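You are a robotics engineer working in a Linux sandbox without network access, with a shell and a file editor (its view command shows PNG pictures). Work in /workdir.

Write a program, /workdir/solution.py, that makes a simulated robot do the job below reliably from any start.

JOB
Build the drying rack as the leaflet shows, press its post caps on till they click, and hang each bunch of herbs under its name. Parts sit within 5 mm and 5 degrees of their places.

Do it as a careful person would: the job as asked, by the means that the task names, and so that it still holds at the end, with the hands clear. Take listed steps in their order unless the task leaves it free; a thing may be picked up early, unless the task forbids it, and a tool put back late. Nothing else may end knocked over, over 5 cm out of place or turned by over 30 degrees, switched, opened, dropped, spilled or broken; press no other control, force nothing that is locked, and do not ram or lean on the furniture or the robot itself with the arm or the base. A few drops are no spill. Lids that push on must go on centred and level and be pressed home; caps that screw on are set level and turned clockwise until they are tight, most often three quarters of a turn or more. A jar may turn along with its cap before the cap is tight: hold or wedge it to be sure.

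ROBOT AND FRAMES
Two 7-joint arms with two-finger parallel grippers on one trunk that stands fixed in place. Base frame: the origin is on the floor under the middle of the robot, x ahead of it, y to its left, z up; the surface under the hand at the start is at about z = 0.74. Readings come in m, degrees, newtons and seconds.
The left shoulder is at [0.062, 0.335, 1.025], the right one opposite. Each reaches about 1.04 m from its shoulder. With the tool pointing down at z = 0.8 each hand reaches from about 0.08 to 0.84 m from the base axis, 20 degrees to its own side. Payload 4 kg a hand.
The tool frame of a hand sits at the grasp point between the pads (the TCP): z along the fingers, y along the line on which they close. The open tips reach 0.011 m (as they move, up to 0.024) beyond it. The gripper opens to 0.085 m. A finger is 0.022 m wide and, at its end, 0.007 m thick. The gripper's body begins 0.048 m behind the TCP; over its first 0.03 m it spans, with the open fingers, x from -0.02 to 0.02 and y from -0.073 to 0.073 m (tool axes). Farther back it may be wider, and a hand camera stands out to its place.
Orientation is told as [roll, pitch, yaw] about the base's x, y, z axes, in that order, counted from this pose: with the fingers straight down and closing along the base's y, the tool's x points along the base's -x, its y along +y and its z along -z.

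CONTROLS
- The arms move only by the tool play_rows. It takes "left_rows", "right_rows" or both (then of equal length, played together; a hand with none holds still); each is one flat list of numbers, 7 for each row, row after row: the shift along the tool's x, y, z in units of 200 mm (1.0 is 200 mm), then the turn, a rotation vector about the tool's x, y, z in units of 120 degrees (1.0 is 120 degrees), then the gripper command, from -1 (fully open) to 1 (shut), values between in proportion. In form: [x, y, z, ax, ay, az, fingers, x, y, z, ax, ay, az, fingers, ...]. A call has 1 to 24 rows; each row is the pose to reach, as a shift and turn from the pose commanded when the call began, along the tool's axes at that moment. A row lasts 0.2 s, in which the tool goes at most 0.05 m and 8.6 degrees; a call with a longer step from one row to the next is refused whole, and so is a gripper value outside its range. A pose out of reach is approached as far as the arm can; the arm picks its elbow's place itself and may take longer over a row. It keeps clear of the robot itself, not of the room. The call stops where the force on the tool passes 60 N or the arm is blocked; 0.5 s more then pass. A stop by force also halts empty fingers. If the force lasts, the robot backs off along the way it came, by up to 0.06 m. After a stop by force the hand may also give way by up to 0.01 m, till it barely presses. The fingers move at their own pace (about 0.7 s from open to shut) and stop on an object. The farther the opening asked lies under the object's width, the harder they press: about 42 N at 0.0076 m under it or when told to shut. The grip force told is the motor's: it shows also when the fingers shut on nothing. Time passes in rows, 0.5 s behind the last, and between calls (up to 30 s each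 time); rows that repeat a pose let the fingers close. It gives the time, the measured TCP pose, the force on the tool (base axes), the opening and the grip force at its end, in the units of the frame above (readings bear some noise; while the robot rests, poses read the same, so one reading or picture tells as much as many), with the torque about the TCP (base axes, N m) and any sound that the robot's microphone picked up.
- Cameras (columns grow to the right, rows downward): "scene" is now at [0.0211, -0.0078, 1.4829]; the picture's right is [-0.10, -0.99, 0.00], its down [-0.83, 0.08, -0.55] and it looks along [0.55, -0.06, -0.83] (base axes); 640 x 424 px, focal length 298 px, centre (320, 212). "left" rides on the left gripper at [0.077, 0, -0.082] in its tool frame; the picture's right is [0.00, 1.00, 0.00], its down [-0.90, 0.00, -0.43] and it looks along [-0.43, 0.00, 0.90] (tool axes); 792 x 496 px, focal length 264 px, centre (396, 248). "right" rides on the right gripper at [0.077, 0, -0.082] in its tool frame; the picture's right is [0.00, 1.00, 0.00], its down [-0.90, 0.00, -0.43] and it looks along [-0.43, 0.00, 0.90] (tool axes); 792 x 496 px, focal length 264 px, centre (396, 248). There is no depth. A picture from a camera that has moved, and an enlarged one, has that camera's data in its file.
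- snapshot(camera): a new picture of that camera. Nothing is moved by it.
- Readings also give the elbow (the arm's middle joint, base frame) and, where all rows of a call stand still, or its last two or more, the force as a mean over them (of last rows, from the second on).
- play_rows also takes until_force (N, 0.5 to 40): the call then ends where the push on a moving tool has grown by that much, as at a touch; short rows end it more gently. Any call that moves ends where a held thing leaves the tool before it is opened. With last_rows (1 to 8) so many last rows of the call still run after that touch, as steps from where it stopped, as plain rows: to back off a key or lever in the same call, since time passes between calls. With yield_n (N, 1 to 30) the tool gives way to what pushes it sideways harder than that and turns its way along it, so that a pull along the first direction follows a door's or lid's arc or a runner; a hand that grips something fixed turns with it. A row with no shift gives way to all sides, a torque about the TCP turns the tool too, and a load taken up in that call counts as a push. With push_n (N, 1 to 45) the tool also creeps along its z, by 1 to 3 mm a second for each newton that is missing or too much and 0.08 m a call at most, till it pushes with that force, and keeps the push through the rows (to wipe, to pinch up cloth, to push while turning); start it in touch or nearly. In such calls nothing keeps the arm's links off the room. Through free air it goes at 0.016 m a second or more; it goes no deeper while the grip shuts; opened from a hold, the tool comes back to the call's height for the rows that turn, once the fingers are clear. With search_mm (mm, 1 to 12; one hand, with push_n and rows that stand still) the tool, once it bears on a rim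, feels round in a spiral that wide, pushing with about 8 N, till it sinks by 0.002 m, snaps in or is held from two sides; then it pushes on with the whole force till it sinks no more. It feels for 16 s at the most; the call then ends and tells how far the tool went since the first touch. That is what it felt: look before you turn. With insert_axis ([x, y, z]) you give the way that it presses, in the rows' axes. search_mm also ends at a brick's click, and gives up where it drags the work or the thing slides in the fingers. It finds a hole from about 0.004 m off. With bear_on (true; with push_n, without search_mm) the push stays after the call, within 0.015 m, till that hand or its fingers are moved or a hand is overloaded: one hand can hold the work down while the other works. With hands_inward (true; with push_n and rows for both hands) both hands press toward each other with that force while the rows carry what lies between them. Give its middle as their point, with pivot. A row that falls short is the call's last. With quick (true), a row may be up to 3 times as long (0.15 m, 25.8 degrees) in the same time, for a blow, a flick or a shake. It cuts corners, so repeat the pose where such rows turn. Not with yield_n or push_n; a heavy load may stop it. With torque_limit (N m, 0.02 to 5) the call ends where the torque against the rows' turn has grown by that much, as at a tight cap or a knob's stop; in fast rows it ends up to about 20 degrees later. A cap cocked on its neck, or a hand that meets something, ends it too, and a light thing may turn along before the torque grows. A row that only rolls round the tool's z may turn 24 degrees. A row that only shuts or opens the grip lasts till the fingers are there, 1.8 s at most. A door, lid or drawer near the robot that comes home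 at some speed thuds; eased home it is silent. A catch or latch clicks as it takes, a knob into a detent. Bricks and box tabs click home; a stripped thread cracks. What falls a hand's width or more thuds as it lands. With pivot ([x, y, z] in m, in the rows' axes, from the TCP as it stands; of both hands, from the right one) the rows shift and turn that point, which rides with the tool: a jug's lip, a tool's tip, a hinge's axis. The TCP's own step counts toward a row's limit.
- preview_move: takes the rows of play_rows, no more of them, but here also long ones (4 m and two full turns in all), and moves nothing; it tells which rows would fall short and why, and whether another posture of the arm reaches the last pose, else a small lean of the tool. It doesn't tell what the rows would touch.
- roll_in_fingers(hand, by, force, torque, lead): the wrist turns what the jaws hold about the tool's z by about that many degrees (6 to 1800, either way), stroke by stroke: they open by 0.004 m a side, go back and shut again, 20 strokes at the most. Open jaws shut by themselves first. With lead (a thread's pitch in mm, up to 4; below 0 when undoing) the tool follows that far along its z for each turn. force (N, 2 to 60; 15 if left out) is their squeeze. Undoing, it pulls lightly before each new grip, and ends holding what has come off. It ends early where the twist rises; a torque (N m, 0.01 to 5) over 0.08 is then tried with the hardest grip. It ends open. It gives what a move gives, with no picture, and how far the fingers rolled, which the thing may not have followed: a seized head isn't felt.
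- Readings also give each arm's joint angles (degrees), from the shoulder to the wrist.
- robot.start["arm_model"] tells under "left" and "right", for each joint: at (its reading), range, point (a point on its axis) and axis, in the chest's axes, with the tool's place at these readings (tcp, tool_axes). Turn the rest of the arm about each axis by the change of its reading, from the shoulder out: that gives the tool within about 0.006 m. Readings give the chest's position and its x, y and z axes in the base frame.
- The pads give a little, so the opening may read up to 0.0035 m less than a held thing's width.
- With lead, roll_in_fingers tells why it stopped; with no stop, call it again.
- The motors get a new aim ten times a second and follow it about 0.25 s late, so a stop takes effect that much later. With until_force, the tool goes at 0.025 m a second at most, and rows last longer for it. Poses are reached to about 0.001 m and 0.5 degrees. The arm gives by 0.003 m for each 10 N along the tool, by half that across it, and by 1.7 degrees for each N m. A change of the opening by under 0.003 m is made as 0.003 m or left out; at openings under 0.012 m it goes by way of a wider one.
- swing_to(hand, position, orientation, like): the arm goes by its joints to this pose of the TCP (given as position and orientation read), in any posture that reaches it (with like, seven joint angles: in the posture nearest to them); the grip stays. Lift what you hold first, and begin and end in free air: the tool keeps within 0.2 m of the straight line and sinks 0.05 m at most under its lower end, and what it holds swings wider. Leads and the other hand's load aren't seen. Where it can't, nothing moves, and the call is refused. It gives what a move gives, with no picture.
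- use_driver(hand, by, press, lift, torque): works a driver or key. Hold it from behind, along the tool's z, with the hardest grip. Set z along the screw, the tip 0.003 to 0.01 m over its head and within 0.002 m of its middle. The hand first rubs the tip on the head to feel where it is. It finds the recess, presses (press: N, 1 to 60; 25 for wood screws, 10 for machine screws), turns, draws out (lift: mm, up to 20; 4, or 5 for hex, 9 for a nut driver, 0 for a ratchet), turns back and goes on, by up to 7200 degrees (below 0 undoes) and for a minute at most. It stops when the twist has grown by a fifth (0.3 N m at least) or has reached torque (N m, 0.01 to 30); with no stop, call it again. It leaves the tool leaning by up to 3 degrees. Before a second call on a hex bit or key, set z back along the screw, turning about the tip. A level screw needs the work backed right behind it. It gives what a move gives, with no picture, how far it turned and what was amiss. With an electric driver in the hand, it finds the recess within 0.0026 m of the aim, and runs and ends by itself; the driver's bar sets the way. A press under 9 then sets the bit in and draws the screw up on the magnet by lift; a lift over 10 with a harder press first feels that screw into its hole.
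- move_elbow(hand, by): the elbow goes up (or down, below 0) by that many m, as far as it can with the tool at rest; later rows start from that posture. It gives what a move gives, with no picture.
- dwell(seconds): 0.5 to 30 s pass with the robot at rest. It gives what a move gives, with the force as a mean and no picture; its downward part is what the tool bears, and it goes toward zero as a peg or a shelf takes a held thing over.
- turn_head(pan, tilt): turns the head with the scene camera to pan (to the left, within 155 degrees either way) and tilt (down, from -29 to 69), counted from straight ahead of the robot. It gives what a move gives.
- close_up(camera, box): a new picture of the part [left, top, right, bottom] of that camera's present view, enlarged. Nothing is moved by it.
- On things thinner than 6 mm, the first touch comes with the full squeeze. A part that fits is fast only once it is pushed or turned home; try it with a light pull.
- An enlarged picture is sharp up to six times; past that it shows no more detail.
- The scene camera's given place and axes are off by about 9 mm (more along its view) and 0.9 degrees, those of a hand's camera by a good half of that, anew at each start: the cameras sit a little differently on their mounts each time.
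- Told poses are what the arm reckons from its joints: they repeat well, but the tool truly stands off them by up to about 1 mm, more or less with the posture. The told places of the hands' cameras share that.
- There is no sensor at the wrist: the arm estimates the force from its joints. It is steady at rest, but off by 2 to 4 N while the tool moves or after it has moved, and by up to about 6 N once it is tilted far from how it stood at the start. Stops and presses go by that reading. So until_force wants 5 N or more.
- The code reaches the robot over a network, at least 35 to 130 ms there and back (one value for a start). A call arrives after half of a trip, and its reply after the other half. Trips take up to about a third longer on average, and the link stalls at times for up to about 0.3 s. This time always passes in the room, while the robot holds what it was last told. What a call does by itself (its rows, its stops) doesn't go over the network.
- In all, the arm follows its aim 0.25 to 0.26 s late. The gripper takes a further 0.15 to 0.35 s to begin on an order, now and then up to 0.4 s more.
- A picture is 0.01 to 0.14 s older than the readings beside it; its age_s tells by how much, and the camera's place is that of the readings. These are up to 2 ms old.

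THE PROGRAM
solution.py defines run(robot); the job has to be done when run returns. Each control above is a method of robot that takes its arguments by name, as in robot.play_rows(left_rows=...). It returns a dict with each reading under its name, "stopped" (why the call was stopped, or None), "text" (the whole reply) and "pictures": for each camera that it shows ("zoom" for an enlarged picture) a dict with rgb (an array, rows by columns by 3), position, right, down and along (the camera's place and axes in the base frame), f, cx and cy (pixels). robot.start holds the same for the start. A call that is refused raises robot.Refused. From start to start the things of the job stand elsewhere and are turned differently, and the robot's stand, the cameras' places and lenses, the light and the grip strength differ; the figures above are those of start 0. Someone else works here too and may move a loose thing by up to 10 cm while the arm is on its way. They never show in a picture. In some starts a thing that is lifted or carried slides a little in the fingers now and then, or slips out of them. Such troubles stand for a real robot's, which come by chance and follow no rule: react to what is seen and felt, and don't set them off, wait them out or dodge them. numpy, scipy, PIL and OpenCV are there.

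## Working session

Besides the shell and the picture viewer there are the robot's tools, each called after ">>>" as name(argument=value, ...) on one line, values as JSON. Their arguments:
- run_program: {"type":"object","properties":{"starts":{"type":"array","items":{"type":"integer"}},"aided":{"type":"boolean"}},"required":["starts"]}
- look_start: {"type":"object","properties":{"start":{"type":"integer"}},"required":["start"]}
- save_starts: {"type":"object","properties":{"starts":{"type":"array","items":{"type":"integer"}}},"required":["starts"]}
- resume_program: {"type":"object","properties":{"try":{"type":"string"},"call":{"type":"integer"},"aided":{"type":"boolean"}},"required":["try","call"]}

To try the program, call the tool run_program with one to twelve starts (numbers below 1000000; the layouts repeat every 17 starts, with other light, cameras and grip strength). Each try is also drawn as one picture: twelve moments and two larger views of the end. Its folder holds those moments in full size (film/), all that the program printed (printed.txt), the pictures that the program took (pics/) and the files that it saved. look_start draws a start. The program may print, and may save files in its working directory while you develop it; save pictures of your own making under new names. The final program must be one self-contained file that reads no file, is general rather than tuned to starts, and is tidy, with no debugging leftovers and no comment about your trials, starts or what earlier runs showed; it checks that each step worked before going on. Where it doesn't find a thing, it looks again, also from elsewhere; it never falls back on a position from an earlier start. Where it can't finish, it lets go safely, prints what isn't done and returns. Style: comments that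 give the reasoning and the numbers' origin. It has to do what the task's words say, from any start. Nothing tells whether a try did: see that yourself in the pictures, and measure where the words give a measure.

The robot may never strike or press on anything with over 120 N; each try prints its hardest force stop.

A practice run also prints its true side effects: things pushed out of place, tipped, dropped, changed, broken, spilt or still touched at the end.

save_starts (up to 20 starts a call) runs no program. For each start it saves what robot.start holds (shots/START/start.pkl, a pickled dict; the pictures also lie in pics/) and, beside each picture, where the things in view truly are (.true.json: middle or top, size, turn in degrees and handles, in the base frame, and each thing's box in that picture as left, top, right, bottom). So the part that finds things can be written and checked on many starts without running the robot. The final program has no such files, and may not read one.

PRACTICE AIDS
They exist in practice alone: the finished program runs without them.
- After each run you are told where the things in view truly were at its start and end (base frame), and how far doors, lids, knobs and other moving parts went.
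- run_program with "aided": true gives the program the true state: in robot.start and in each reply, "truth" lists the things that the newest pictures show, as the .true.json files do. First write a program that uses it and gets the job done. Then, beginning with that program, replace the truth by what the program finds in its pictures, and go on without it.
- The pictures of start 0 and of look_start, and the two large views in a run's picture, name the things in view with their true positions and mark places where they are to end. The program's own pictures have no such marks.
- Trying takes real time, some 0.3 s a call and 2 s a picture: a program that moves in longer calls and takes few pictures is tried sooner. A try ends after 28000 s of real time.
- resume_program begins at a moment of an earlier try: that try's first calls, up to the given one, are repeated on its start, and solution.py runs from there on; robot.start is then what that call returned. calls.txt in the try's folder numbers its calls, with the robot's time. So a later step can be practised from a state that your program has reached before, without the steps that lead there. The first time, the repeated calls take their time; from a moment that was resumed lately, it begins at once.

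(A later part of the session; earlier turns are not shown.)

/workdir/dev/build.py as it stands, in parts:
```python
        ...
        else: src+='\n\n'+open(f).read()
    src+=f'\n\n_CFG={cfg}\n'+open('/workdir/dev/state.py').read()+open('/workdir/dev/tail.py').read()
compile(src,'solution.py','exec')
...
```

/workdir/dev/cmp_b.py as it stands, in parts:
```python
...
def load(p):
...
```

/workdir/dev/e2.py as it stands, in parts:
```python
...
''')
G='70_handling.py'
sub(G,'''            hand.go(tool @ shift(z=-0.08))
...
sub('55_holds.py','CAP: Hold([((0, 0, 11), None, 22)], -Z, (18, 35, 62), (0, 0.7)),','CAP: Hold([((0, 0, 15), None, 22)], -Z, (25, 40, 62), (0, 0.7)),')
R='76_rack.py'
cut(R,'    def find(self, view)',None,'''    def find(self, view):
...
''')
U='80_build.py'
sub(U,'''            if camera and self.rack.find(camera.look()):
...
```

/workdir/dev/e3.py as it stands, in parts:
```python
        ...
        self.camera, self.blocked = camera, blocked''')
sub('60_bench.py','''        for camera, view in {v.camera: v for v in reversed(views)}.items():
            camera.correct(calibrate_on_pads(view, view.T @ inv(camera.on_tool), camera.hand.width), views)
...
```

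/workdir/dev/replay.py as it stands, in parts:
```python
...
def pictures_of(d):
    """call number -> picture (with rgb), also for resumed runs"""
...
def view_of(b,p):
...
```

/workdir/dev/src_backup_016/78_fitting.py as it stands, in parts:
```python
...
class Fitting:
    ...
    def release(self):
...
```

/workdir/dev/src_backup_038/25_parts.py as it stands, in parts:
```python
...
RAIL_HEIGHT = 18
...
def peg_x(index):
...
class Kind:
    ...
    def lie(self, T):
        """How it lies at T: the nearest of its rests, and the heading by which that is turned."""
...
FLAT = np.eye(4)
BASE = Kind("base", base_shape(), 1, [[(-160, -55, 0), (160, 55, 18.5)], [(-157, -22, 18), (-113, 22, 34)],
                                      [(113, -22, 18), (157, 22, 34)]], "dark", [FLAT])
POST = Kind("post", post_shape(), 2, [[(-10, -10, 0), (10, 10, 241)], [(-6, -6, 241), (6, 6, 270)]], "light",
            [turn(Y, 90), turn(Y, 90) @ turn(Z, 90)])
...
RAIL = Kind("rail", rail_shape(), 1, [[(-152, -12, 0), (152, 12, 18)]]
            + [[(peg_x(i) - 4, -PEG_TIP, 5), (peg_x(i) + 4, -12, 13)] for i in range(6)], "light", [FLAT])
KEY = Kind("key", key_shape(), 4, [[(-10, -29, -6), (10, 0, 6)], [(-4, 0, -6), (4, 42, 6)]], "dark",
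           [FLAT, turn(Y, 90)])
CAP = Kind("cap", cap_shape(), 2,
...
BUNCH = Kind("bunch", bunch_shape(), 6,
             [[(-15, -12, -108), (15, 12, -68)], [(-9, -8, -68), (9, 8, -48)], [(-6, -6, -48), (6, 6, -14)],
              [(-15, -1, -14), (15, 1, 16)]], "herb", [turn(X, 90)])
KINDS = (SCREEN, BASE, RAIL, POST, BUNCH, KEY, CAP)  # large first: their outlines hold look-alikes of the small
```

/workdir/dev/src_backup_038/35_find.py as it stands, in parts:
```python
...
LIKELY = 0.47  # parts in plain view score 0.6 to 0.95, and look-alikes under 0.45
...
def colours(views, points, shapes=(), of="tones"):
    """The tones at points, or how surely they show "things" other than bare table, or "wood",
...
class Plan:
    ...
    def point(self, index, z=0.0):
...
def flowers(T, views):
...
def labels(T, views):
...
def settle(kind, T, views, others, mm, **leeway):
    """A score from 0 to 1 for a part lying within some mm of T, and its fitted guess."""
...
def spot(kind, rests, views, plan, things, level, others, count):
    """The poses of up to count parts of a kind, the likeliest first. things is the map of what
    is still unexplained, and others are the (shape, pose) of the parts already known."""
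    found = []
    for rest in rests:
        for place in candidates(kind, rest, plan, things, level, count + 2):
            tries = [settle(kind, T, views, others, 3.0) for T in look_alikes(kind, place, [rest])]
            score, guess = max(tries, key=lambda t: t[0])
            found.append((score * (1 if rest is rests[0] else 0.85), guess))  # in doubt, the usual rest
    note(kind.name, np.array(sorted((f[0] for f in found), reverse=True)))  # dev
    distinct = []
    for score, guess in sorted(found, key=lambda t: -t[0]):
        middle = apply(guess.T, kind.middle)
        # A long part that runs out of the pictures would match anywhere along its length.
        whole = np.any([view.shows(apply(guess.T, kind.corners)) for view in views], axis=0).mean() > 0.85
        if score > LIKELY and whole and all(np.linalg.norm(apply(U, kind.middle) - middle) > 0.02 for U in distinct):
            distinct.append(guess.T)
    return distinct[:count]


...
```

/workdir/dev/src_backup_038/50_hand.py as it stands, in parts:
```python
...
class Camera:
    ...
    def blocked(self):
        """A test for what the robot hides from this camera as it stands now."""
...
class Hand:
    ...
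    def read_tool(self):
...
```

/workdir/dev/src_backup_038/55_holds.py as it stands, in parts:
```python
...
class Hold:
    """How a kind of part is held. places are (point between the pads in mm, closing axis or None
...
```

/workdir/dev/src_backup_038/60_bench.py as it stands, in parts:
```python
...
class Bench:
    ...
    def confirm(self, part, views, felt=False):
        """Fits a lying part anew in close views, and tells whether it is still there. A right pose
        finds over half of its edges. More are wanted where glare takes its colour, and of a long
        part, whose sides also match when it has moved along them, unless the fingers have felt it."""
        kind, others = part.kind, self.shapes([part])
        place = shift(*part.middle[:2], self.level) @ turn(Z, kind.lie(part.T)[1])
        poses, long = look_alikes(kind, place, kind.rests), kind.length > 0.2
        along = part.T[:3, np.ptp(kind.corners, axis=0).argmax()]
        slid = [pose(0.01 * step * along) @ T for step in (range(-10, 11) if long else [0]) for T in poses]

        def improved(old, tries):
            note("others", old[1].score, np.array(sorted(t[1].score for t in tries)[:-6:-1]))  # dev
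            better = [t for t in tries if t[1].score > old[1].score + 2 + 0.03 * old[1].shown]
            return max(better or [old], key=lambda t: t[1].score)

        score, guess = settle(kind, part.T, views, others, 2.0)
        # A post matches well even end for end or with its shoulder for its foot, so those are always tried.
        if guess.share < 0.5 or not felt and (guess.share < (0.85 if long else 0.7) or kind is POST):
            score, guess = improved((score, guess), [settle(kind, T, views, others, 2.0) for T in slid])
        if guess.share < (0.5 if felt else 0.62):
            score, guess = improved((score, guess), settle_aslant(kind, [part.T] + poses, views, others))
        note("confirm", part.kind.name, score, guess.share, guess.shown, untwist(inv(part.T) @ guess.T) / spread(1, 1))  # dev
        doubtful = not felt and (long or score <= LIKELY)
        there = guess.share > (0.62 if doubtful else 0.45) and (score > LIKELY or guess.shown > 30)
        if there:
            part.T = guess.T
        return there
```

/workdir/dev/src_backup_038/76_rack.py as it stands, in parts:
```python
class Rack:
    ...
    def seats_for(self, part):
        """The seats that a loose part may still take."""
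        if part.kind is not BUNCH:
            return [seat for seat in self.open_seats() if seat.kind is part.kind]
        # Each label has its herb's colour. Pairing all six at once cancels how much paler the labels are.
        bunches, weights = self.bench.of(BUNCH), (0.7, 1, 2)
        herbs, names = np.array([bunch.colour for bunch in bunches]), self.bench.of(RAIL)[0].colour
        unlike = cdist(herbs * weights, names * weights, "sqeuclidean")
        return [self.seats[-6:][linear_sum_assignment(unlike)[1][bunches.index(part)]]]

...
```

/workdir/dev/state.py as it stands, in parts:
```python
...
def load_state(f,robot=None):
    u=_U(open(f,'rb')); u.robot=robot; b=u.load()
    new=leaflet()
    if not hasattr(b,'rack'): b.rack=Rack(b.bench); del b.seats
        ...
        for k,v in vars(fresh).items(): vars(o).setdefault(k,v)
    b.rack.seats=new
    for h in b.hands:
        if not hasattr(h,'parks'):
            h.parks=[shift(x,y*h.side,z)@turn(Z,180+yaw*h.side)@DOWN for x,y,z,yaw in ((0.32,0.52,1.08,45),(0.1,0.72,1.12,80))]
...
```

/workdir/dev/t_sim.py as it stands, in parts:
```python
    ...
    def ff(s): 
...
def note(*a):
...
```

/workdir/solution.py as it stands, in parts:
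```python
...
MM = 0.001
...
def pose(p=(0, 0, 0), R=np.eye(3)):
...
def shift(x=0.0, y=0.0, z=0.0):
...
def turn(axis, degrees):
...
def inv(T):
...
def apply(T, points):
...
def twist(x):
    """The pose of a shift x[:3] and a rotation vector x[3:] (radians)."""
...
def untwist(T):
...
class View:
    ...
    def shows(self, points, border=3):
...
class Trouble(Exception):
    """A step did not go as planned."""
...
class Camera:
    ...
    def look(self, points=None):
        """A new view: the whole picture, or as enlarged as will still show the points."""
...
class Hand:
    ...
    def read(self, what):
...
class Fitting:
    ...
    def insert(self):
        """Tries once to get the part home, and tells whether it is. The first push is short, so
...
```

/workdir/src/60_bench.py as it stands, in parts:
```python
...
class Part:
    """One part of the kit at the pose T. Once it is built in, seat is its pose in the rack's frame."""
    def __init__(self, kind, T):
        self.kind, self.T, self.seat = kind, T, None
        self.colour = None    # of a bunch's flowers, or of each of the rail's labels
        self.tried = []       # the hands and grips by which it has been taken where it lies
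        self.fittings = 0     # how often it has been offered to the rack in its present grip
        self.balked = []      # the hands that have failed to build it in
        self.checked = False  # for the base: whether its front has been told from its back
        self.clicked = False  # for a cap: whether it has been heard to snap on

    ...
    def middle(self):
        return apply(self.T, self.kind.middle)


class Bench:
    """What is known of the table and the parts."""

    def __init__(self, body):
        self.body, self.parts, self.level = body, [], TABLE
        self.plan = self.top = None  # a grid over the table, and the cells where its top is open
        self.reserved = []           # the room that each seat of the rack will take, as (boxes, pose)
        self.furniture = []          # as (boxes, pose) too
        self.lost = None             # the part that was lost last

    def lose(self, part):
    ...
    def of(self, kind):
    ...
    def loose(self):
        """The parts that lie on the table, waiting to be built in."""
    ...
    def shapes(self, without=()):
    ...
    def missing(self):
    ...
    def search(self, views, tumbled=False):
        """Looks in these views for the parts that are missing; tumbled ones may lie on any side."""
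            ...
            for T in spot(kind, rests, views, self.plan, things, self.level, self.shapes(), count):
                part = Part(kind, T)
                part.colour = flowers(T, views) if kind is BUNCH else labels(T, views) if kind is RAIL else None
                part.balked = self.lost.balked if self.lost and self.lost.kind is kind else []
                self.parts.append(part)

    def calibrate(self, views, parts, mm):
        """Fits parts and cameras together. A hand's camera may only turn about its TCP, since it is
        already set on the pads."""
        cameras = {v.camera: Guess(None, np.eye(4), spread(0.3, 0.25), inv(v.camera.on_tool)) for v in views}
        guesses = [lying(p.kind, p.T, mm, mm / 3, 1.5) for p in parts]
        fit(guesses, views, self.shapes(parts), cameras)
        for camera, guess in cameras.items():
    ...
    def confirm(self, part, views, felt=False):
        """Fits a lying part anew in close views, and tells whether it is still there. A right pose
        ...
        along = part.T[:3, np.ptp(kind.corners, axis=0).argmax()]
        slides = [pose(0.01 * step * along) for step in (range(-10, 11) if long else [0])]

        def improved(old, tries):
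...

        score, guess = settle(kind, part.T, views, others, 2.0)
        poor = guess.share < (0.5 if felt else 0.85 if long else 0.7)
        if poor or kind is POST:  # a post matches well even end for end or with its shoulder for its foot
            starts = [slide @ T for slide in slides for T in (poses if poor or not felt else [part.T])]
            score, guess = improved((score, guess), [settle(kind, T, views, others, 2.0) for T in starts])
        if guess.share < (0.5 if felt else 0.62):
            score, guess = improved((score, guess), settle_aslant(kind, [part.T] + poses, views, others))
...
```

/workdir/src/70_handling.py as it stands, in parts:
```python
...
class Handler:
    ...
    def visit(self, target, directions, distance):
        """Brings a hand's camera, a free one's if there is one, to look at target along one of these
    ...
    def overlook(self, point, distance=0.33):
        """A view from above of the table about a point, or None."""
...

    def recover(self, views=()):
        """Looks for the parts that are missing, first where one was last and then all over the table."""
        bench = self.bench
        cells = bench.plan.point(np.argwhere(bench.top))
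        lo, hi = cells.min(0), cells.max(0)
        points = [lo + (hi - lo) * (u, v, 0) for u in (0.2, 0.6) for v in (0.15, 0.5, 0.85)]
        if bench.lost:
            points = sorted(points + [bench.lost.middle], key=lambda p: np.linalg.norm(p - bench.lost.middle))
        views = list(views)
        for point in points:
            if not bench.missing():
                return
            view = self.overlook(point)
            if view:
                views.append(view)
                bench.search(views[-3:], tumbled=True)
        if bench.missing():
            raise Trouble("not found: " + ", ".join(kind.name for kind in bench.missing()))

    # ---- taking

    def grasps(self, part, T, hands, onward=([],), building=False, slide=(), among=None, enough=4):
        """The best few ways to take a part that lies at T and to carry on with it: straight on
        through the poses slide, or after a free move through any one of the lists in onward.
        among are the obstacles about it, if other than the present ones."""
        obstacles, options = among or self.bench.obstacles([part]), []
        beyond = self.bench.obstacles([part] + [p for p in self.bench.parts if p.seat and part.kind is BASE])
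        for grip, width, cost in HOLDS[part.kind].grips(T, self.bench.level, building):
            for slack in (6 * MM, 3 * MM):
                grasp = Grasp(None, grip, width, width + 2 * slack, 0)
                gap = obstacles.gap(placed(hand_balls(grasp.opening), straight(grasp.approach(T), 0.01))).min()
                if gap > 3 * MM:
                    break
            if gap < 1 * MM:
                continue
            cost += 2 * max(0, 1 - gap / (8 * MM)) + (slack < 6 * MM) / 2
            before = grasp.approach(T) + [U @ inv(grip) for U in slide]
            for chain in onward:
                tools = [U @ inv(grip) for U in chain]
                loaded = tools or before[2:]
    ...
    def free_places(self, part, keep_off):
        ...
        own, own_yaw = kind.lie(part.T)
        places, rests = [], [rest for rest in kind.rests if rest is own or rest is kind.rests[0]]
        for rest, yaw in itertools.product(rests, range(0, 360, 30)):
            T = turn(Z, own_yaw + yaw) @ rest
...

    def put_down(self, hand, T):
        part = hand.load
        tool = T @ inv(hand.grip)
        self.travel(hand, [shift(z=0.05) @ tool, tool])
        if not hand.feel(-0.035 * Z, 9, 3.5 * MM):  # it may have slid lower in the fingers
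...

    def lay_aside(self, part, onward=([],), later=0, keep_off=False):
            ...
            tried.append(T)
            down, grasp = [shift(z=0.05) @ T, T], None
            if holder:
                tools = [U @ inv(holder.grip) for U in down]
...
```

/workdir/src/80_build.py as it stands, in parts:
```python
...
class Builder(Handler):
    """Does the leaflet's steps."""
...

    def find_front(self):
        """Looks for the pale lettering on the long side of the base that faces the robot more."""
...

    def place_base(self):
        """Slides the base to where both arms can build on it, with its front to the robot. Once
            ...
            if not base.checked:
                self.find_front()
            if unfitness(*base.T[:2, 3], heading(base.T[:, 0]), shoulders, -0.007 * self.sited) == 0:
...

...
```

View /workdir/pics/m.png

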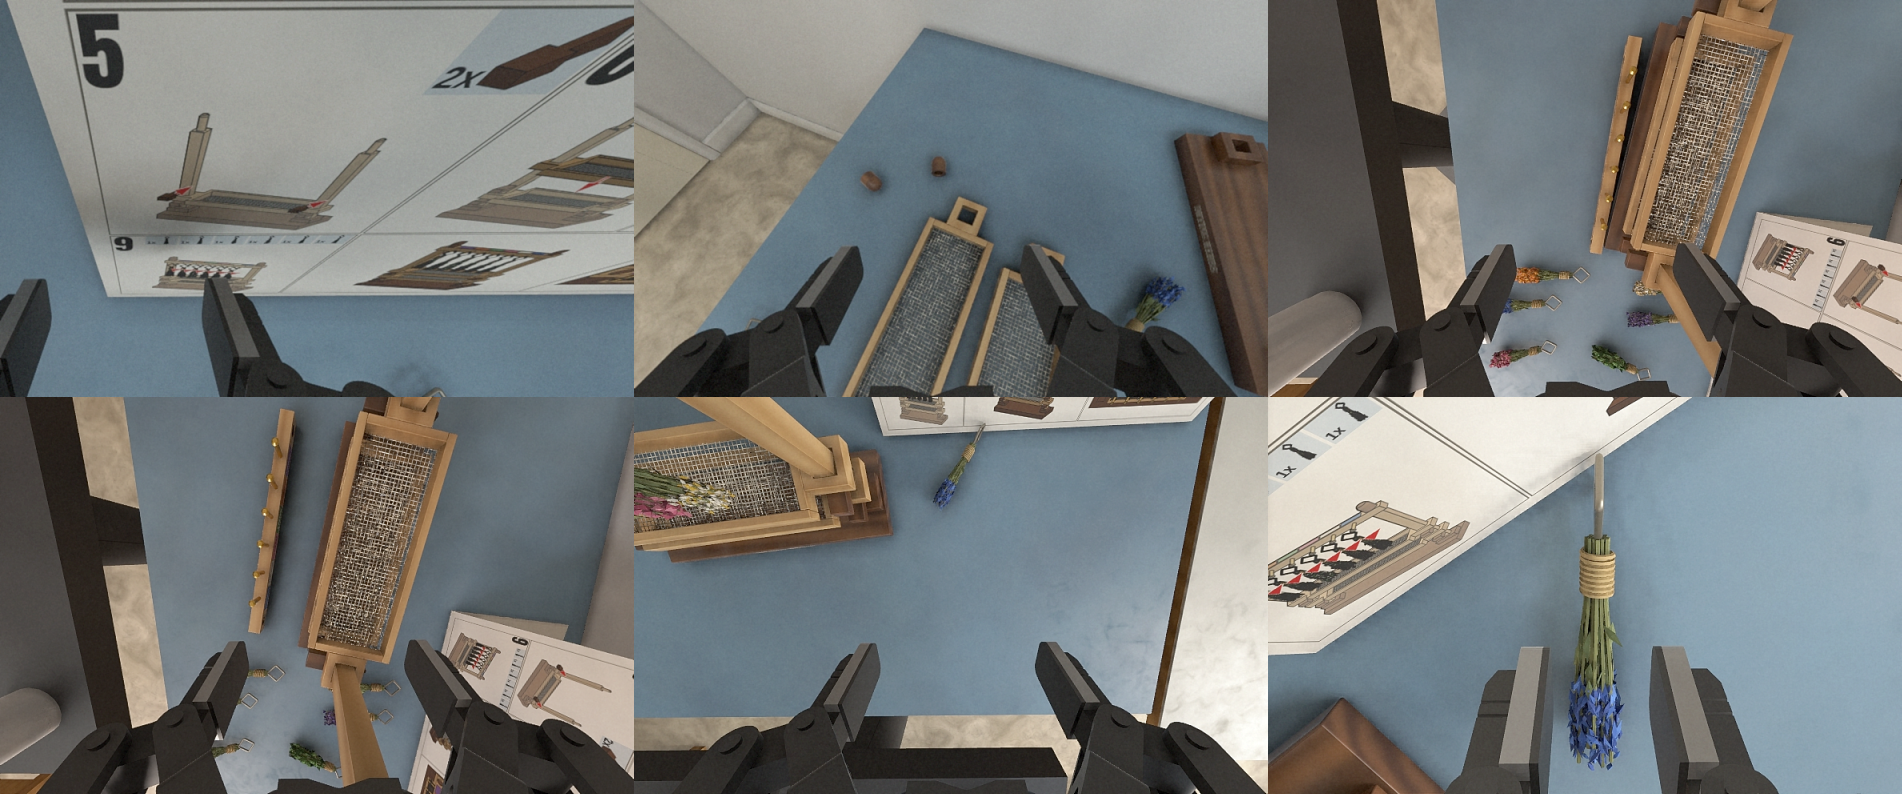

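```bash
cd /workdir; . dev/f.sh; f 042_start169 0 29 170 | cut -c1-170; cat src/55_holds.py; ls runs/042_start169/*.pkl | head -4; cat dev/t_sv.py | head -30
```

```text
[2 1s] swing right 2 [117.8 -37.6 76.8 93. 36.7 95.5 139.8] to [-43.9 29.94 -71.17 82.78 28.23 87.08 153.83] 0.39
[15 29s] pads 0.99 102 [-4.72 -0.99 3.74]
[15 29s] pads 0.96 108 [0.8 -4.74 -5.5 ]
[15 29s] rough right [4.97 -0.15 4.8 0.82 -0.04 0.27]
[15 29s] rough left [1.87 -2.04 -5.6 0.31 -0.39 0.19]
[15 29s] camera right [5.31 -0.44 4.95 0.82 -0.08 0.28] [0.85 0.78 0.87]
[15 29s] camera left [1.96 -2.42 -5.86 0.26 -0.4 0.11] [0.85 0.78 0.87]
[15 29s] screen [0.8 0.63 0.22 0.18]
[15 29s] base [0.92 0.49 0.11]
[15 29s] rail [0.84 0.84 0.84]
[15 29s] post [0.75 0.71 0.43 0.29]
[15 29s] bunch [0.81 0.8 0.78 0.78 0.77 0.71 0.04 0.03]
[15 29s] key [0.91 0.89 0.87 0.85 0.25 0.18]
[15 29s] cap [0.98 0.85 0.48 0.46]
[15 29s] camera right [5.2 -0.56 5. 0.81 -0.07 0.26] [0.88 0.76 0.32 0.86 0.8 0.66]
[15 29s] camera left [1.86 -2.41 -5.85 0.27 -0.39 0.14] [0.88 0.76 0.32 0.86 0.8 0.66]
[19 65s] lettering 0.05
[19 65s] path 56 [0.56 -0.14] -97.34 ['rail', 'post', 'post', 'bunch', 'bunch', 'bunch', 'bunch']
[19 65s] aside post 1 4.27 [0.57 0.4 0.75]
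[23 78s] others 30.76 [29.74 27.43 26.58 24.92 24.86]
[23 78s] confirm post 0.91 0.95 77 [-0.53 -0.83 -1.32 -0.04 -0. 0. ]
[26 87s] took post 20.2 44.8 [-0.3 0.2 1.8]
[27 87s] others 24.2 [31.42 31.41 30.89 30.13 30.07]
[27 87s] confirm post 0.89 0.84 70 [-0.3 -0.12 70. -0.29 0. 0. ]
[29 91s] TROUBLE the post is not where it lay
# ---------------------------------------------------------------- how the parts are held, and where they go

class Hold:
    """How a kind of part is held. places are (point between the pads in mm, closing axis or None
    for a round part, width in mm); spare ones are for moving a part that the others can't get at.
    For building it in, the fingers must lean towards the part's axis along by (least, best, most)
    degrees. camera is what it costs to have the camera on the side that this axis points to, and
    on the other. The tips stay floor mm above the table."""

    def __init__(self, places, along, lean, camera=(0, 0), floor=1.2, spare=()):
        self.places, self.spare = places, list(spare)
        self.along, self.lean, self.camera, self.floor = along, lean, camera, floor * MM

    def grips(self, T, level, building=False):
        """Every way to take a part that lies at T, to build it in or only to move it, as (its pose
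        in the tool frame, width, cost)."""
        for point, axis, width in self.places + ([] if building else self.spare):
            if axis is not None:
                closings = [T[:3, :3] @ axis]
            else:
                closings = [unit(np.cross(T[:3, 2], Z))] if abs(T[2, 2]) < 0.99 else [X, Y, unit(X + Y), unit(X - Y)]
            p, spare = apply(T, np.array(point) * MM), any(point is place[0] for place in self.spare)
            for closing, flip, lean in itertools.product(closings, (0, 180), np.arange(-45, 46, 7.5)):
                if abs(closing[2]) < 0.3:
                    tool = turn(Z, heading(closing) + 90 + flip) @ DOWN @ turn(Y, lean)
                    ahead = tool[:3, 2]
                    lowest = level + self.floor + 11 * MM * np.hypot(*ahead[:2])  # a leaning pad's corner dips
                    tool[:3, 3] = p + ahead * (min(0.01, (lowest - p[2]) / ahead[2]) - tip_reach(width * MM))
                    grip = inv(tool) @ T
                    cost = self.awkwardness(grip) if building else (lean / 20) ** 2 + 2 * spare
                    if np.isfinite(cost):
                        yield grip, width * MM, cost

    def awkwardness(self, grip):
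        """How ill a grip suits building the part in; infinite if it won't do."""
        side, _, ahead = grip[:3, :3] @ self.along
        least, best, most = self.lean
        lean = np.degrees(np.arcsin(np.clip(ahead, -1, 1)))
        return ((lean - best) / 20) ** 2 + self.camera[int(side < 0)] if least <= lean <= most else np.inf


# The leans keep the hand off the rack and let its camera see the joint.
HOLDS = {
    BASE: Hold([((x, 0, 27), axis, 44) for x in (-POST_X, POST_X) for axis in (X, Y)], X, (-90, 0, 90), floor=20.5),
    POST: Hold([((0, 0, 118), axis, 20) for axis in (X, Y)], -Z, (20, 38, 48), (0, np.inf),
               spare=[((0, 0, z), axis, 20) for z in (60, 180) for axis in (X, Y)]),
    KEY: Hold([((0, -17, 0), X, 20), ((0, -17, 0), Z, 12)], Y, (18, 30, 40), (np.inf, 0), spare=[((0, 6, 0), Y, 71)]),
    SCREEN: Hold([((0, y, 8), Y, 8) for y in (-41, 41)], X, (-16, 0, 16), floor=5),
    RAIL: Hold([((0, 0, 9), Y, 24)], X, (-25, 0, 25), floor=2, spare=[((x, 0, 9), Y, 24) for x in (-39, 39)]),
    CAP: Hold([((0, 0, 11), None, 22)], -Z, (5, 22, 50), (0, 0.7), spare=[((0, 0, 14), Z, 28)]),
    BUNCH: Hold([((0, 0, -28), None, 12)], -Z, (-10, 12, 35), (2.5, 0)),
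}


# For each kind: the parts that it meets; how far in (mm) it has to be for a picture to tell that it
# has found its joint; and how far short of home it may be let go, since some drop the rest of the way.
FITS = {POST: ((BASE,), 8, 3), KEY: ((BASE, POST), 7, 2.2), SCREEN: ((POST,), 42, 4),
        RAIL: ((POST,), 10, 3), CAP: ((POST, RAIL), 6, 2), BUNCH: ((RAIL,), 8, 2)}


class Seat:
    """A place in the rack, in mm. The part goes the last depth mm along way, first meeting the
    rack at the joints, and is then still high by drop: a bunch is lowered from there, and a cap is
    let go to be pressed. It may be turned by any of turns about axis."""

    def __init__(self, name, kind, place, way, depth, joints, turns=(0, 180), axis=Z, drop=0.0):
        self.name, self.kind, self.T, self.way = name, kind, pose(np.array(place) * MM), way
        self.depth, self.joints, self.drop = depth * MM, np.array(joints) * MM, drop * MM
        self.turns = [turn(axis, angle) for angle in turns]
        self.hosts, self.entry, self.slack = FITS[kind][0], FITS[kind][1] * MM, FITS[kind][2] * MM
        self.release = self.T if kind is BUNCH else self.before(0)

    def before(self, distance):
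        """The part's pose in the rack's frame, that far short of the end of its way in."""
        return pose(self.drop * Z - distance * self.way) @ self.T

    def course(self):
        """Its poses from 40 mm before the joint to where it is let go."""
        return [self.before(self.depth + 0.04), self.before(0), self.release]


def leaflet():
    """The seats in the leaflet's order."""
    sides = (("left", -POST_X), ("right", POST_X))
    top, shoulder = SOCKET_FLOOR + POST_TIP, SOCKET_FLOOR + POST_SHOULDER
    tips = [(x, 0, top) for _, x in sides]
    seats = [Seat(f"the {side} post", POST, (x, 0, SOCKET_FLOOR), -Z, SOCKET_TOP - SOCKET_FLOOR, [(x, 0, SOCKET_TOP)])
             for side, x in sides]
    for name, z in zip(("lower", "upper"), SOCKET_FLOOR + np.array(KEY_HOLES)):
        seats += [Seat(f"the {name} {side} key", KEY, (x, -10, z), Y, 42, [(x, -10, z)], axis=Y) for side, x in sides]
        seats.append(Seat(f"the {name} screen", SCREEN, (0, 0, z + 6), -Z, top - z - 6, tips))
    seats.append(Seat("the rail", RAIL, (0, 0, shoulder), -Z, top - shoulder, tips, turns=(0,)))
    z = shoulder + RAIL_HEIGHT
    # Pads that hold a cap about its middle reach 3 mm past its mouth, so it is let go 5 mm above the rail.
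    seats += [Seat(f"the {side} cap", CAP, (x, 0, z), -Z, top - z - 5, [(x, 0, top)], range(0, 360, 45), drop=5)
              for side, x in sides]
    # The leaflet has the loops 29 mm before the rail's middle line. A loop's top corner comes to
    # rest on the peg when its middle is 8 mm under the peg's axis.
    z = shoulder + RAIL_HEIGHT / 2
    seats += [Seat(f"the bunch for peg {i + 1}", BUNCH, (x, -29, z - 8), Y, PEG_TIP - 29, [(x, -PEG_TIP, z)], drop=8)
              for i, x in enumerate(map(peg_x, range(6)))]
    return seats


runs/042_start169/log.pkl
runs/042_start169/state_0.pkl
runs/042_start169/state_133.pkl
runs/042_start169/state_149.pkl
exec(open('/workdir/dev/replay.py').read())
ims=[]
for d in sorted(glob.glob('/workdir/runs/010_*')):
    body,V=all_views(d); print(d,open(d+'/notes.txt').readline().strip())
    H=V[1:5]
    for v in H[:2]:
        m=calibrate_on_pads(v,v.tool,v.width)
        for u in H:
            if u.camera is v.camera: u.T=u.T@m
    plan=Plan((0.2,-0.75),(1.2,0.75),3*MM); t=time.time()
    P=plan.points(0.752)
    th=np.nan_to_num(colours(H,P,of='things'),nan=0.5).reshape(plan.shape)
    to=np.nan_to_num(colours(H,P)).reshape(plan.shape+(3,)); print(time.time()-t)
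    ims.append(np.dstack([th,np.clip(0.5+to[...,0]/2,0,1),np.clip(to[...,1],0,1)])[::-1,::-1]*255)
mont([i.astype(np.uint8).copy() for i in ims],'/workdir/pics/m.png',3,1.2,1)
```

```bash
cd /workdir; python3 dev/pic.py pics/m.png 0.7 3 042_start169:23,27 038_start147:64; grep -h -B2 "TROUBLE the post is not where" runs/04[12]_*/notes.txt | cut -c1-110; grep -h "s\] base \[" runs/0[34]*/notes.txt | awk '{print $4,$5}' | tr -d '[]' | sort -n | awk '{printf "%s/%s ",$1,$2}' | cut -c1-700; grep -n "def let_go" -A14 src/50_hand.py; grep -n "^LIKELY" src/*
```

```text
[25 80s] others 25.4 [32.99 32.78 32.75 32.71 32.56]
[25 80s] confirm post 0.95 0.89 65 [-0.71  0.54 90.03  0.04  0.02 -0.  ]
[27 83s] TROUBLE the post is not where it lay
--
[27 87s] others 24.2 [31.42 31.41 30.89 30.13 30.07]
[27 87s] confirm post 0.89 0.84 70 [-0.3  -0.12 70.   -0.29  0.    0.  ]
[29 91s] TROUBLE the post is not where it lay
--
[39 110s] others 24.64 [32.72 32.53 31.5  31.21 30.91]
[39 110s] confirm post 0.87 0.85 71 [-0.18 -0.29 70.   -0.08  0.    0.  ]
[41 114s] TROUBLE the post is not where it lay
--
[77 180s] others -11.89 []
[77 180s] confirm post 0.0 0.0 40 [  0.78   0.24 100.01   0.05  -0.02   0.01]
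[77 180s] TROUBLE the post is not where it lay
/ / / / / / / / / / / / 0.22/ 0.22/ 0.22/ 0.23/ 0.23/ 0.23/ 0.23/ 0.23/ 0.24/ 0.24/ 0.24/ 0.24/ 0.27/ 0.27/ 0.27/ 0.27/ 0.27/ 0.28/ 0.28/ 0.28/ 0.32/ 0.32/ 0.32/ 0.35/ 0.36/ 0.37/ 0.38/ 0.38/ 0.38/ 0.38/ 0.38/ 0.39/ 0.39/ 0.39/ 0.39/ 0.39/ 0.4/ 0.4/ 0.4/ 0.4/ 0.4/ 0.4/ 0.4/ 0.4/ 0.4/ 0.4/ 0.41/ 0.42/ 0.42/ 0.42/ 0.42/ 0.42/ 0.42/ 0.42/ 0.42/ 0.43/ 0.43/ 0.43/ 0.43/ 0.43/ 0.63/ 0.65/ 0.67/ 0.67/ 0.67/ 0.67/ 0.67/ 0.67/ 0.68/ 0.68/ 0.68/ 0.68/ 0.77/0.45 0.77/0.46 0.78/0.39 0.79/0.48 0.79/0.48 0.79/0.48 0.8/0.24 0.8/0.32 0.8/0.35 0.8/0.37 0.8/0.43 0.8/0.48 0.8/0.48 0.8/0.48 0.81/0.44 0.81/0.45 0.81/0.45 0.81/0.47 0.81/0.47 0.81/0.48 0.81/0.49 0.82/0.35 0.82/0.4 0.82/0.45 0.82/0.46 0.82/0.47 0.8
231:    def let_go(self):
232-        """Opens the fingers by 5 mm a side and draws the hand back along them."""
233-        part, self.load = self.load, None
234-        part.T = self.tool @ self.grip
235-        self.fingers(self.gripped + 0.01)
236-        self.go(self.tool @ shift(z=-0.07), 0.015)
237-
238-    # ---- moves by a way of its own
239-
240-    def ways(self, poses, obstacles):
241-        """Postures at the first pose from which straight moves reach the others, with their strains."""
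242-        q = self.chain.postures(poses[0])[:10] if self.chain.stretch(poses) < 1 else []
243-        return self.usable(q, poses, obstacles) if len(q) else (np.zeros((0, 7)), np.zeros(0))
244-
245-    def ease(self, poses, obstacles):
src/35_find.py:4:LIKELY = 0.47  # parts in plain view score 0.6 to 0.95, and look-alikes under 0.45
```

View /workdir/pics/m.png

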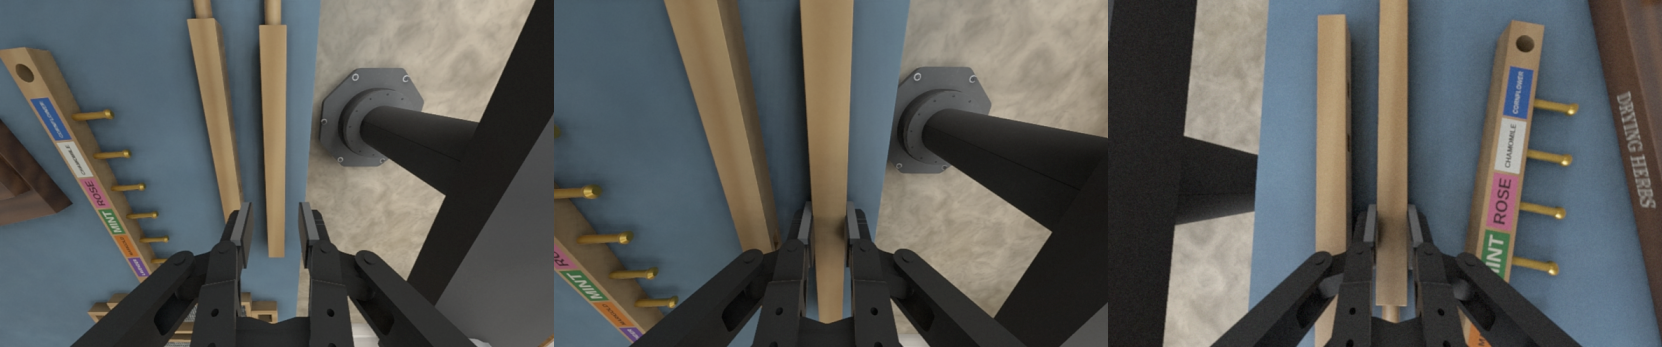

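```bash
cd /workdir; python3 - <<'E'
import glob,re,numpy as np
v=[]
for f in glob.glob('runs/0[34]*/notes.txt'):
    L=[l for l in open(f) if 'camera left' in l]
    if len(L)>=2:
        a=[float(x) for x in L[1].split('] [')[-1].strip(' ]\n').split()]
        if len(a)==6: v.append((a[2],f[5:17]))
print(len(v),sorted(v)[:6])
E
grep -n "def twist" -A16 src/10_geom.py; sed -n 1,30p src/35_find.py | head -8; cat dev/t_sim.py | head -60
```

```text
60 [(0.32, '042_start169'), (0.64, '038_start147'), (0.68, '033_start121'), (0.68, '033_start130'), (0.69, '038_start152'), (0.71, '033_start126')]
63:def twist(x):
64-    """The pose of a shift x[:3] and a rotation vector x[3:] (radians)."""
65-    return pose(x[:3], Rotation.from_rotvec(x[3:]).as_matrix())
66-
67-
68-def untwist(T):
69-    return np.r_[T[:3, 3], Rotation.from_matrix(T[:3, :3]).as_rotvec()]
70-
71-
72-def apart(A, B):
73-    """Distance (m) and angle (degrees) between two poses."""
74-    x = untwist(inv(A) @ B)
75-    return np.linalg.norm(x[:3]), np.degrees(np.linalg.norm(x[3:]))
76-
77-
78-def between(A, B, t):
79-    return A @ twist(t * untwist(inv(A) @ B))
# ---------------------------------------------------------------- finding parts on the table

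TABLE = 0.74   # the height that the task gives; the survey refines it
LIKELY = 0.47  # parts in plain view score 0.6 to 0.95, and look-alikes under 0.45


def tones(view):
    """The picture as brightness, warmth (red over blue) and green, in logarithms and relative
"""plans a whole job from a state with all moves made true by fiat: finds dead ends in the planning"""
import os
os.environ['OMP_NUM_THREADS']=os.environ['OPENBLAS_NUM_THREADS']='1'
exec(open('/workdir/dev/replay.py').read())
cv2.setNumThreads(1)
import traceback
def fake(B):
    b=B.bench
    class R:
        class Refused(Exception): pass
        def __getattr__(s,n): raise End(n)
    B.body.robot=R()
    def setq(h,q):
        T=h.chain.forward(q)[0][0]; B.body.reading[h.name+'_joint angles']=list(q); h.tool=T
    def play(s,poses,**o):
        steps,strain=s.chain.trace(s.q,poses)
        if not np.isfinite(strain[0]): note('  (strained)',s.name,steps[-1,0])
        setq(s,steps[-1,0]); s.tool=poses[-1]
        B.body.reading[s.name+'_width']=max(s.opening,s.want if getattr(s,'want',0) else 0)
    Hand.play=play
    Hand.swing=lambda s,q:setq(s,q)
    Hand.press=lambda s,w,m:True
    Camera.look=lambda s,p=None:s
    Handler.check=lambda s,h,p,felt=False:None
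    take=Handler.take
    def t(s,part,grasp,then=None):
        grasp.hand.want=grasp.width; take(s,part,grasp,then)
    Handler.take=t
    lg=Hand.let_go
    def l(s): s.want=0; lg(s)
    Hand.let_go=l
    Rack.find=lambda s,v:s.T
    Rack.holds=lambda s,*a:True
    Fitting.holds=lambda s:True
    Fitting.measure=lambda s,*a,**k:None
    def ff(s): 
        base=s.rack.base; base.checked=True
        if base.T[:3,1]@base.middle<0: base.T=base.T@turn(Z,180)
    Builder.find_front=ff
class Stop(Exception): pass
tr=[0]; log=[]
def note(*a):
    if a[0] in('ease out','hook','TROUBLE','aside','path','  (strained)') or (a[0]=='watch' and a[2] is None): log.append(' '.join(str(round(float(x),2) if isinstance(x,(float,np.floating)) else x) for x in a))
    if os.environ.get("V"): print(round(time.time()-t0),*a,flush=True)
    if a[0]=="TROUBLE":
        tr[0]+=1
        if tr[0]>7: raise Stop()
def checkpoint(b): pass
def show(*a): pass
B=load_state(sys.argv[1]); fake(B); b=B.bench
for h in B.hands: h.want=h.gripped if h.load else 0
if os.environ.get('MID'):  # things are moved in mid-job
    rng=np.random.default_rng(int(sys.argv[2])); moved=set(); take0=Handler.take; gapmm=float(os.environ.get('GAP',3))
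    def take1(s,part,grasp,then=None):
        if id(part) not in moved and rng.random()<float(os.environ['MID']):
            moved.add(id(part))
            for _ in range(200):
                a=rng.uniform(0,2*np.pi); r=rng.uniform(0.03,0.1); p=part
                T=shift(r*np.cos(a),r*np.sin(a))@pose(p.middle)@turn(Z,rng.uniform(-10,10))@pose(-p.middle)@p.T
                if not (b.plan.outline(p.kind,T,gapmm*MM)&(~b.top|b.covered(b.resting([p]),0))).any():
```

```bash
cd /workdir; cp -r src dev/src_backup_042; python3 - <<'E'
import sys
sys.path.insert(0,'/workdir/dev'); from ed import sub, cut
# felt slides out again
sub('60_bench.py',"""        slides = [pose(0.01 * step * along) for step in (range(-10, 11) if long else [0])]
""","""        slid = [pose(0.01 * step * along) @ T for step in (range(-10, 11) if long else [0]) for T in poses]
""")
sub('60_bench.py',"""        poor = guess.share < (0.5 if felt else 0.85 if long else 0.7)
        if poor or kind is POST:  # a post matches well even end for end or with its shoulder for its foot
            starts = [slide @ T for slide in slides for T in (poses if poor or not felt else [part.T])]
            score, guess = improved((score, guess), [settle(kind, T, views, others, 2.0) for T in starts])
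""","""        # A post matches well even end for end or with its shoulder for its foot, so those are always tried.
        if guess.share < 0.5 or not felt and (guess.share < (0.85 if long else 0.7) or kind is POST):
            score, guess = improved((score, guess), [settle(kind, T, views, others, 2.0) for T in slid])
""")
# partly seen parts
sub('35_find.py',"""        # A long part that runs out of the pictures would match anywhere along its length.
        whole = np.any([view.shows(apply(guess.T, kind.corners)) for view in views], axis=0).mean() > 0.85
        if score > LIKELY and whole and all(np.linalg.norm(apply(U, kind.middle) - middle) > 0.02 for U in distinct):
""","""        known = any(np.linalg.norm(apply(U, kind.middle) - middle) < 0.02 for U in distinct)
        drawn = kind is BASE and guess.share < 0.45  # the leaflet's drawing has its tone, but a third of its edges
        if score > LIKELY and not known and not drawn:
""")
sub('60_bench.py',"""                part = Part(kind, T)
                part.colour = flowers(T, views) if kind is BUNCH else labels(T, views) if kind is RAIL else None
                part.balked = self.lost.balked if self.lost and self.lost.kind is kind else []
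                self.parts.append(part)
""","""                part = Part(kind, T)
                part.balked = self.lost.balked if self.lost and self.lost.kind is kind else []
                if np.any([view.shows(apply(T, kind.corners)) for view in views], axis=0).mean() < 0.85:
                    self.lost = part  # where it runs out of the pictures, it would match anywhere along its length
                    continue
                if kind is BUNCH:
                    part.colour = flowers(T, views)
                if kind is RAIL and (self.labels is None or not part.on_edge):
                    self.labels = labels(T, views)
                self.parts.append(part)
""")
sub('60_bench.py',"""        self.lost = None             # the part that was lost last
""","""        self.lost = None             # the missing part that was seen last
        self.labels = None           # the colours of the rail's labels
""")
sub('60_bench.py',"""        self.colour = None    # of a bunch's flowers, or of each of the rail's labels
""","""        self.colour = None    # of a bunch's flowers
""")
sub('60_bench.py',"""        self.checked = False  # for the base: whether its front has been told from its back
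""","""        self.checked = False  # whether its lettered side has been told from the opposite one
""")
sub('60_bench.py',"""        return apply(self.T, self.kind.middle)


class Bench""","""        return apply(self.T, self.kind.middle)

    @property
    def on_edge(self):
        \"\"\"Whether it has fallen so that no grip would do for building it in.\"\"\"
        return self.kind in (RAIL, BUNCH) and self.kind.lie(self.T)[0] is not self.kind.rests[0]


class Bench""")
sub('76_rack.py',"""        bunches, weights = self.bench.of(BUNCH), (0.7, 1, 2)
        herbs, names = np.array([bunch.colour for bunch in bunches]), self.bench.of(RAIL)[0].colour
        unlike = cdist(herbs * weights, names * weights, "sqeuclidean")
""","""        bunches, weights = self.bench.of(BUNCH), np.array([0.7, 1, 2])
        unlike = cdist([bunch.colour for bunch in bunches] * weights, self.bench.labels * weights, "sqeuclidean")
""")
sub('25_parts.py',"""(peg_x(i) + 4, -12, 13)] for i in range(6)], "light", [FLAT])
""","""(peg_x(i) + 4, -12, 13)] for i in range(6)], "light",
            [FLAT, turn(X, -90)])
""")
sub('25_parts.py',""""herb", [turn(X, 90)])
""",""""herb", [turn(X, 90), turn(X, 90) @ turn(Z, 90)])
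""")
sub('25_parts.py',"""look-alikes of the small
""","""look-alikes of the small
# Where the middle of the lettering is, as ranges of x, y and z, and the way that it faces.
LETTERING = {BASE: (((-45, 45), (-55, -55), (4, 15)), -Y), RAIL: (((-45, 45), (-6, 6), (RAIL_HEIGHT,) * 2), Z)}
""")
sub('55_holds.py',"""    RAIL: Hold([((0, 0, 9), Y, 24)], X, (-25, 0, 25), floor=2, spare=[((x, 0, 9), Y, 24) for x in (-39, 39)]),
""","""    RAIL: Hold([((0, 0, 9), Y, 24)], X, (-25, 0, 25), floor=2,
               spare=[((x, 0, 9), Y, 24) for x in (-39, 39)] + [((x, -10, 9), Z, 18) for x in (0, -39, 39)]),
""")
cut('70_handling.py','    def recover(self','    # ---- taking','''    def recover(self, views=()):
        """Looks for the parts that are missing, first where one was seen last and then all over the table."""
        bench, views, visited = self.bench, list(views), []
        cells = bench.plan.point(np.argwhere(bench.top))
        lo, hi = cells.min(0), cells.max(0)
        grid = [lo + (hi - lo) * (u, v, 0) for u in (0.2, 0.6) for v in (0.15, 0.5, 0.85)]
        while bench.missing():
            points = [bench.lost.middle] + grid if bench.lost else grid
            new = [p for p in points if all(np.linalg.norm(p - q) > 0.05 for q in visited)]
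            if not new:
                raise Trouble("not found: " + ", ".join(kind.name for kind in bench.missing()))
            visited.append(min(new, key=lambda p: np.linalg.norm(p - points[0])))
            view = self.overlook(visited[-1])
            if view:
                views.append(view)
                bench.search(views[-3:], tumbled=True)
        for part in bench.loose():
            if part.kind is RAIL and part.on_edge and not part.checked:
                self.find_lettering(part)

    def find_lettering(self, part):
        """Tells which way round a part lies whose lettering is on one of its upright long sides.
        The side that faces the robot more is looked at first."""
        ranges, outward = LETTERING[part.kind]
        face = np.array(list(itertools.product(*(np.arange(lo, hi + 0.1, 0.5) for lo, hi in ranges)))) * MM
        half_turn = pose(part.middle) @ turn(Z, 180) @ pose(-part.middle)
        for T in sorted((part.T, half_turn @ part.T), key=lambda T: T[:3, :3] @ outward @ part.middle):
            points = apply(T, face)
            camera = self.visit(points.mean(0), [-T[:3, :3] @ outward - steep * Z for steep in (1, 1.7, 2.5)], 0.2)
            if camera:
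                light = colours([camera.look(points)], points, self.bench.shapes([part]))[:, 0]
                if np.isfinite(light).mean() > 0.4:
                    contrast = np.ptp(np.nanpercentile(light, (30, 95)))
                    note("lettering", contrast)  # dev
                    part.T, part.checked = T if contrast > 0.4 else half_turn @ T, True
                    return
        raise Trouble(f"neither long side of the {part.kind.name} can be seen")

''')
cut('80_build.py','    def find_front(self','    def place_base','')
sub('80_build.py',"self.find_front()","self.find_lettering(base)")
sub('70_handling.py',"""    def put_down(self, hand, T):
        part = hand.load
        tool = T @ inv(hand.grip)
""","""    def release(self, part, T):
        \"\"\"The pose in which a part is let go to lie at T. One that stood on edge can't be laid flat
        with a finger under it. So it is rolled half of the way, 4 mm above the table, and tips over.\"\"\"
        if not part.on_edge:
            return T
        tipped = T @ twist(untwist(inv(part.kind.rests[0]) @ part.kind.rests[1]) * (0, 0, 0, 0.5, 0.5, 0.5))
        return shift(z=self.bench.level + 4 * MM - apply(tipped, part.kind.corners)[:, 2].min()) @ tipped

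    def put_down(self, hand, T):
        part = hand.load
        tool = self.release(part, T) @ inv(hand.grip)
""")
sub('70_handling.py',"""            down, grasp = [shift(z=0.05) @ T, T], None
""","""            down, grasp = [shift(z=up) @ self.release(part, T) for up in (0.05, 0)], None
""")
sub('70_handling.py',"""        places, rests = [], [rest for rest in kind.rests if rest is own or rest is kind.rests[0]]
""","""        places, rests = [], [rest for rest in kind.rests if rest is kind.rests[0] or rest is own and not part.on_edge]
""")
s=open('/workdir/dev/state.py').read()
s=s.replace("    b.rack.seats=new\n","    b.rack.seats=new\n    if b.bench.labels is None and b.bench.of(RAIL): b.bench.labels=b.bench.of(RAIL)[0].colour\n")
open('/workdir/dev/state.py','w').write(s)
s=open('/workdir/dev/t_sim.py').read()
s=s.replace("""    def ff(s): 
        base=s.rack.base; base.checked=True
        if base.T[:3,1]@base.middle<0: base.T=base.T@turn(Z,180)
    Builder.find_front=ff""","""    def ff(s,base): 
        base.checked=True
        if base.kind is BASE and base.T[:3,1]@base.middle<0: base.T=base.T@turn(Z,180)
    Builder.find_lettering=ff""")
open('/workdir/dev/t_sim.py','w').write(s)
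E
python3 dev/build.py clean; awk 'length>120' solution.py; python3 dev/names.py; python3 dev/build.py dev troubles=8; cat dev/load.py | head; grep CHECKPOINT runs/042_start176/notes.txt | sed -n 15,22p; grep CHECKPOINT runs/042_start179/notes.txt | tail -16 | head -5
```

```text
2734 lines
undefined set()
unused ['run']
unknown self attrs set()
unread attrs set()
2860 lines
import pickle,sys,glob,time,json
for f in sorted(glob.glob('/workdir/src/[1-9]*.py')): exec(compile(open(f).read(),f,'exec'))
sys.path.insert(0,'/workdir/dev'); from mont import mont
np.set_printoptions(suppress=True,precision=2,linewidth=170)
R0=np.diag([-1.,1,-1])
def toolof(r,h): return pose(r[h+'_position'],Rotation.from_euler('xyz',r[h+'_orientation'],degrees=True).as_matrix()@R0)
def overlay(v,items,scale=1):
    im=np.clip(255*(v.smooth[:,:,::-1]/255)**0.8,0,255).astype(np.uint8).copy()
    if scale!=1: im=cv2.resize(im,None,fx=scale,fy=scale,interpolation=cv2.INTER_CUBIC)
    for s,T in items:
[250 494s] CHECKPOINT 6
[270 528s] CHECKPOINT 7
[279 544s] CHECKPOINT 7
[309 594s] CHECKPOINT 8
[319 612s] CHECKPOINT 8
[320 614s] CHECKPOINT 8
[345 674s] CHECKPOINT 8
[361 716s] CHECKPOINT 8
[636 1230s] CHECKPOINT 15
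[645 1249s] CHECKPOINT 15
[679 1306s] CHECKPOINT 16
[688 1325s] CHECKPOINT 16
[690 1332s] CHECKPOINT 16
```

```bash
cd /workdir; cat > dev/t_tum.py <<'E'
"""t_tum.py run state call [confirm_call]: search in a logged picture, then plan the rest"""
import os,sys
run,state,call=sys.argv[1:4]; extra=sys.argv[4:]
sys.argv=[sys.argv[0],f'{run}/state_{state}.pkl']
src=open('/workdir/dev/t_sim.py').read(); head,tail=src.split("B=load_state(sys.argv[1])")
exec(head); t0=time.time()
B=load_state(sys.argv[1]); b=B.bench; pics=pictures_of(run); start,L=pickle.load(open(run+'/log.pkl','rb'))
for h in B.hands:
    if h.load: p=h.load; h.load=None; b.lose(p)
def see(n):
    B.body.reading=[r for _,_,r in L[:n] if 'time' in r][-1]
    for h in B.hands: h.tool=h.read_tool()
    v=view_of(B,pics[n]); v.camera.hand.tool=v.tool; v.blocked=v.camera.blocked(); return v
os.environ['V']='1'
b.search([see(int(call))],tumbled=True); p=b.parts[-1]; print(p.kind.name,p.on_edge,p.middle,b.missing())
for n in extra: print(b.confirm(p,[see(int(n))]),p.on_edge)
del os.environ['V']; _B=B
exec("B=_B"+tail)
E
timeout 250 python3 dev/t_tum.py runs/042_start179 690 693 696 2>&1 | cut -c1-200 | tail -14 & timeout 250 python3 dev/t_tum.py runs/042_start176 320 332 > /tmp/b.txt 2>&1; wait; cut -c1-200 /tmp/b.txt | tail
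```

```text
Traceback (most recent call last):
  File "/workdir/dev/t_tum.py", line 7, in <module>
    B=load_state(sys.argv[1]); b=B.bench; pics=pictures_of(run); start,L=pickle.load(open(run+'/log.pkl','rb'))
                                               ~~~~~~~~~~~^^^^^
  File "<string>", line 38, in pictures_of
TypeError: unsupported operand type(s) for +: 'function' and 'str'
Traceback (most recent call last):
  File "/workdir/dev/t_tum.py", line 7, in <module>
    B=load_state(sys.argv[1]); b=B.bench; pics=pictures_of(run); start,L=pickle.load(open(run+'/log.pkl','rb'))
                                               ~~~~~~~~~~~^^^^^
  File "<string>", line 38, in pictures_of
TypeError: unsupported operand type(s) for +: 'function' and 'str'
```

```bash
cd /workdir; sed -i 's/^run,state/rdir,state/; s/{run}/{rdir}/; s/pictures_of(run)/pictures_of(rdir)/; s/open(run+/open(rdir+/' dev/t_tum.py
timeout 250 python3 dev/t_tum.py runs/042_start179 690 693 696 2>&1 | cut -c1-200 | tail -14 & timeout 250 python3 dev/t_tum.py runs/042_start176 320 332 > /tmp/b.txt 2>&1; wait; cut -c1-200 /tmp/b.txt | tail
```

```text
1 bunch [0.66 0.53 0.03 0.03 0.02 0.02]
bunch True [ 0.7  -0.26  0.75] []
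1 confirm bunch 0.7297475254329088 0.803030303030303 66 [ 2.58  0.56 -0.39 -0.83  1.63 -1.73]
True True
== runs/042_start179/state_690.pkl OK 3 s
   aside bunch 6 4.86 [ 0.5  -0.26  0.75]
2 rail [0.65 0.52 0.2  0.2  0.19]
rail True [ 0.49 -0.03  0.77] []
== runs/042_start176/state_320.pkl OK 26 s
   aside rail 17 5.58 [0.43 0.01 0.75]
```

```bash
cd /workdir; python3 dev/build.py dev troubles=8 stop=9 resume=runs/042_start176/state_320.pkl
```

```text
2860 lines
```

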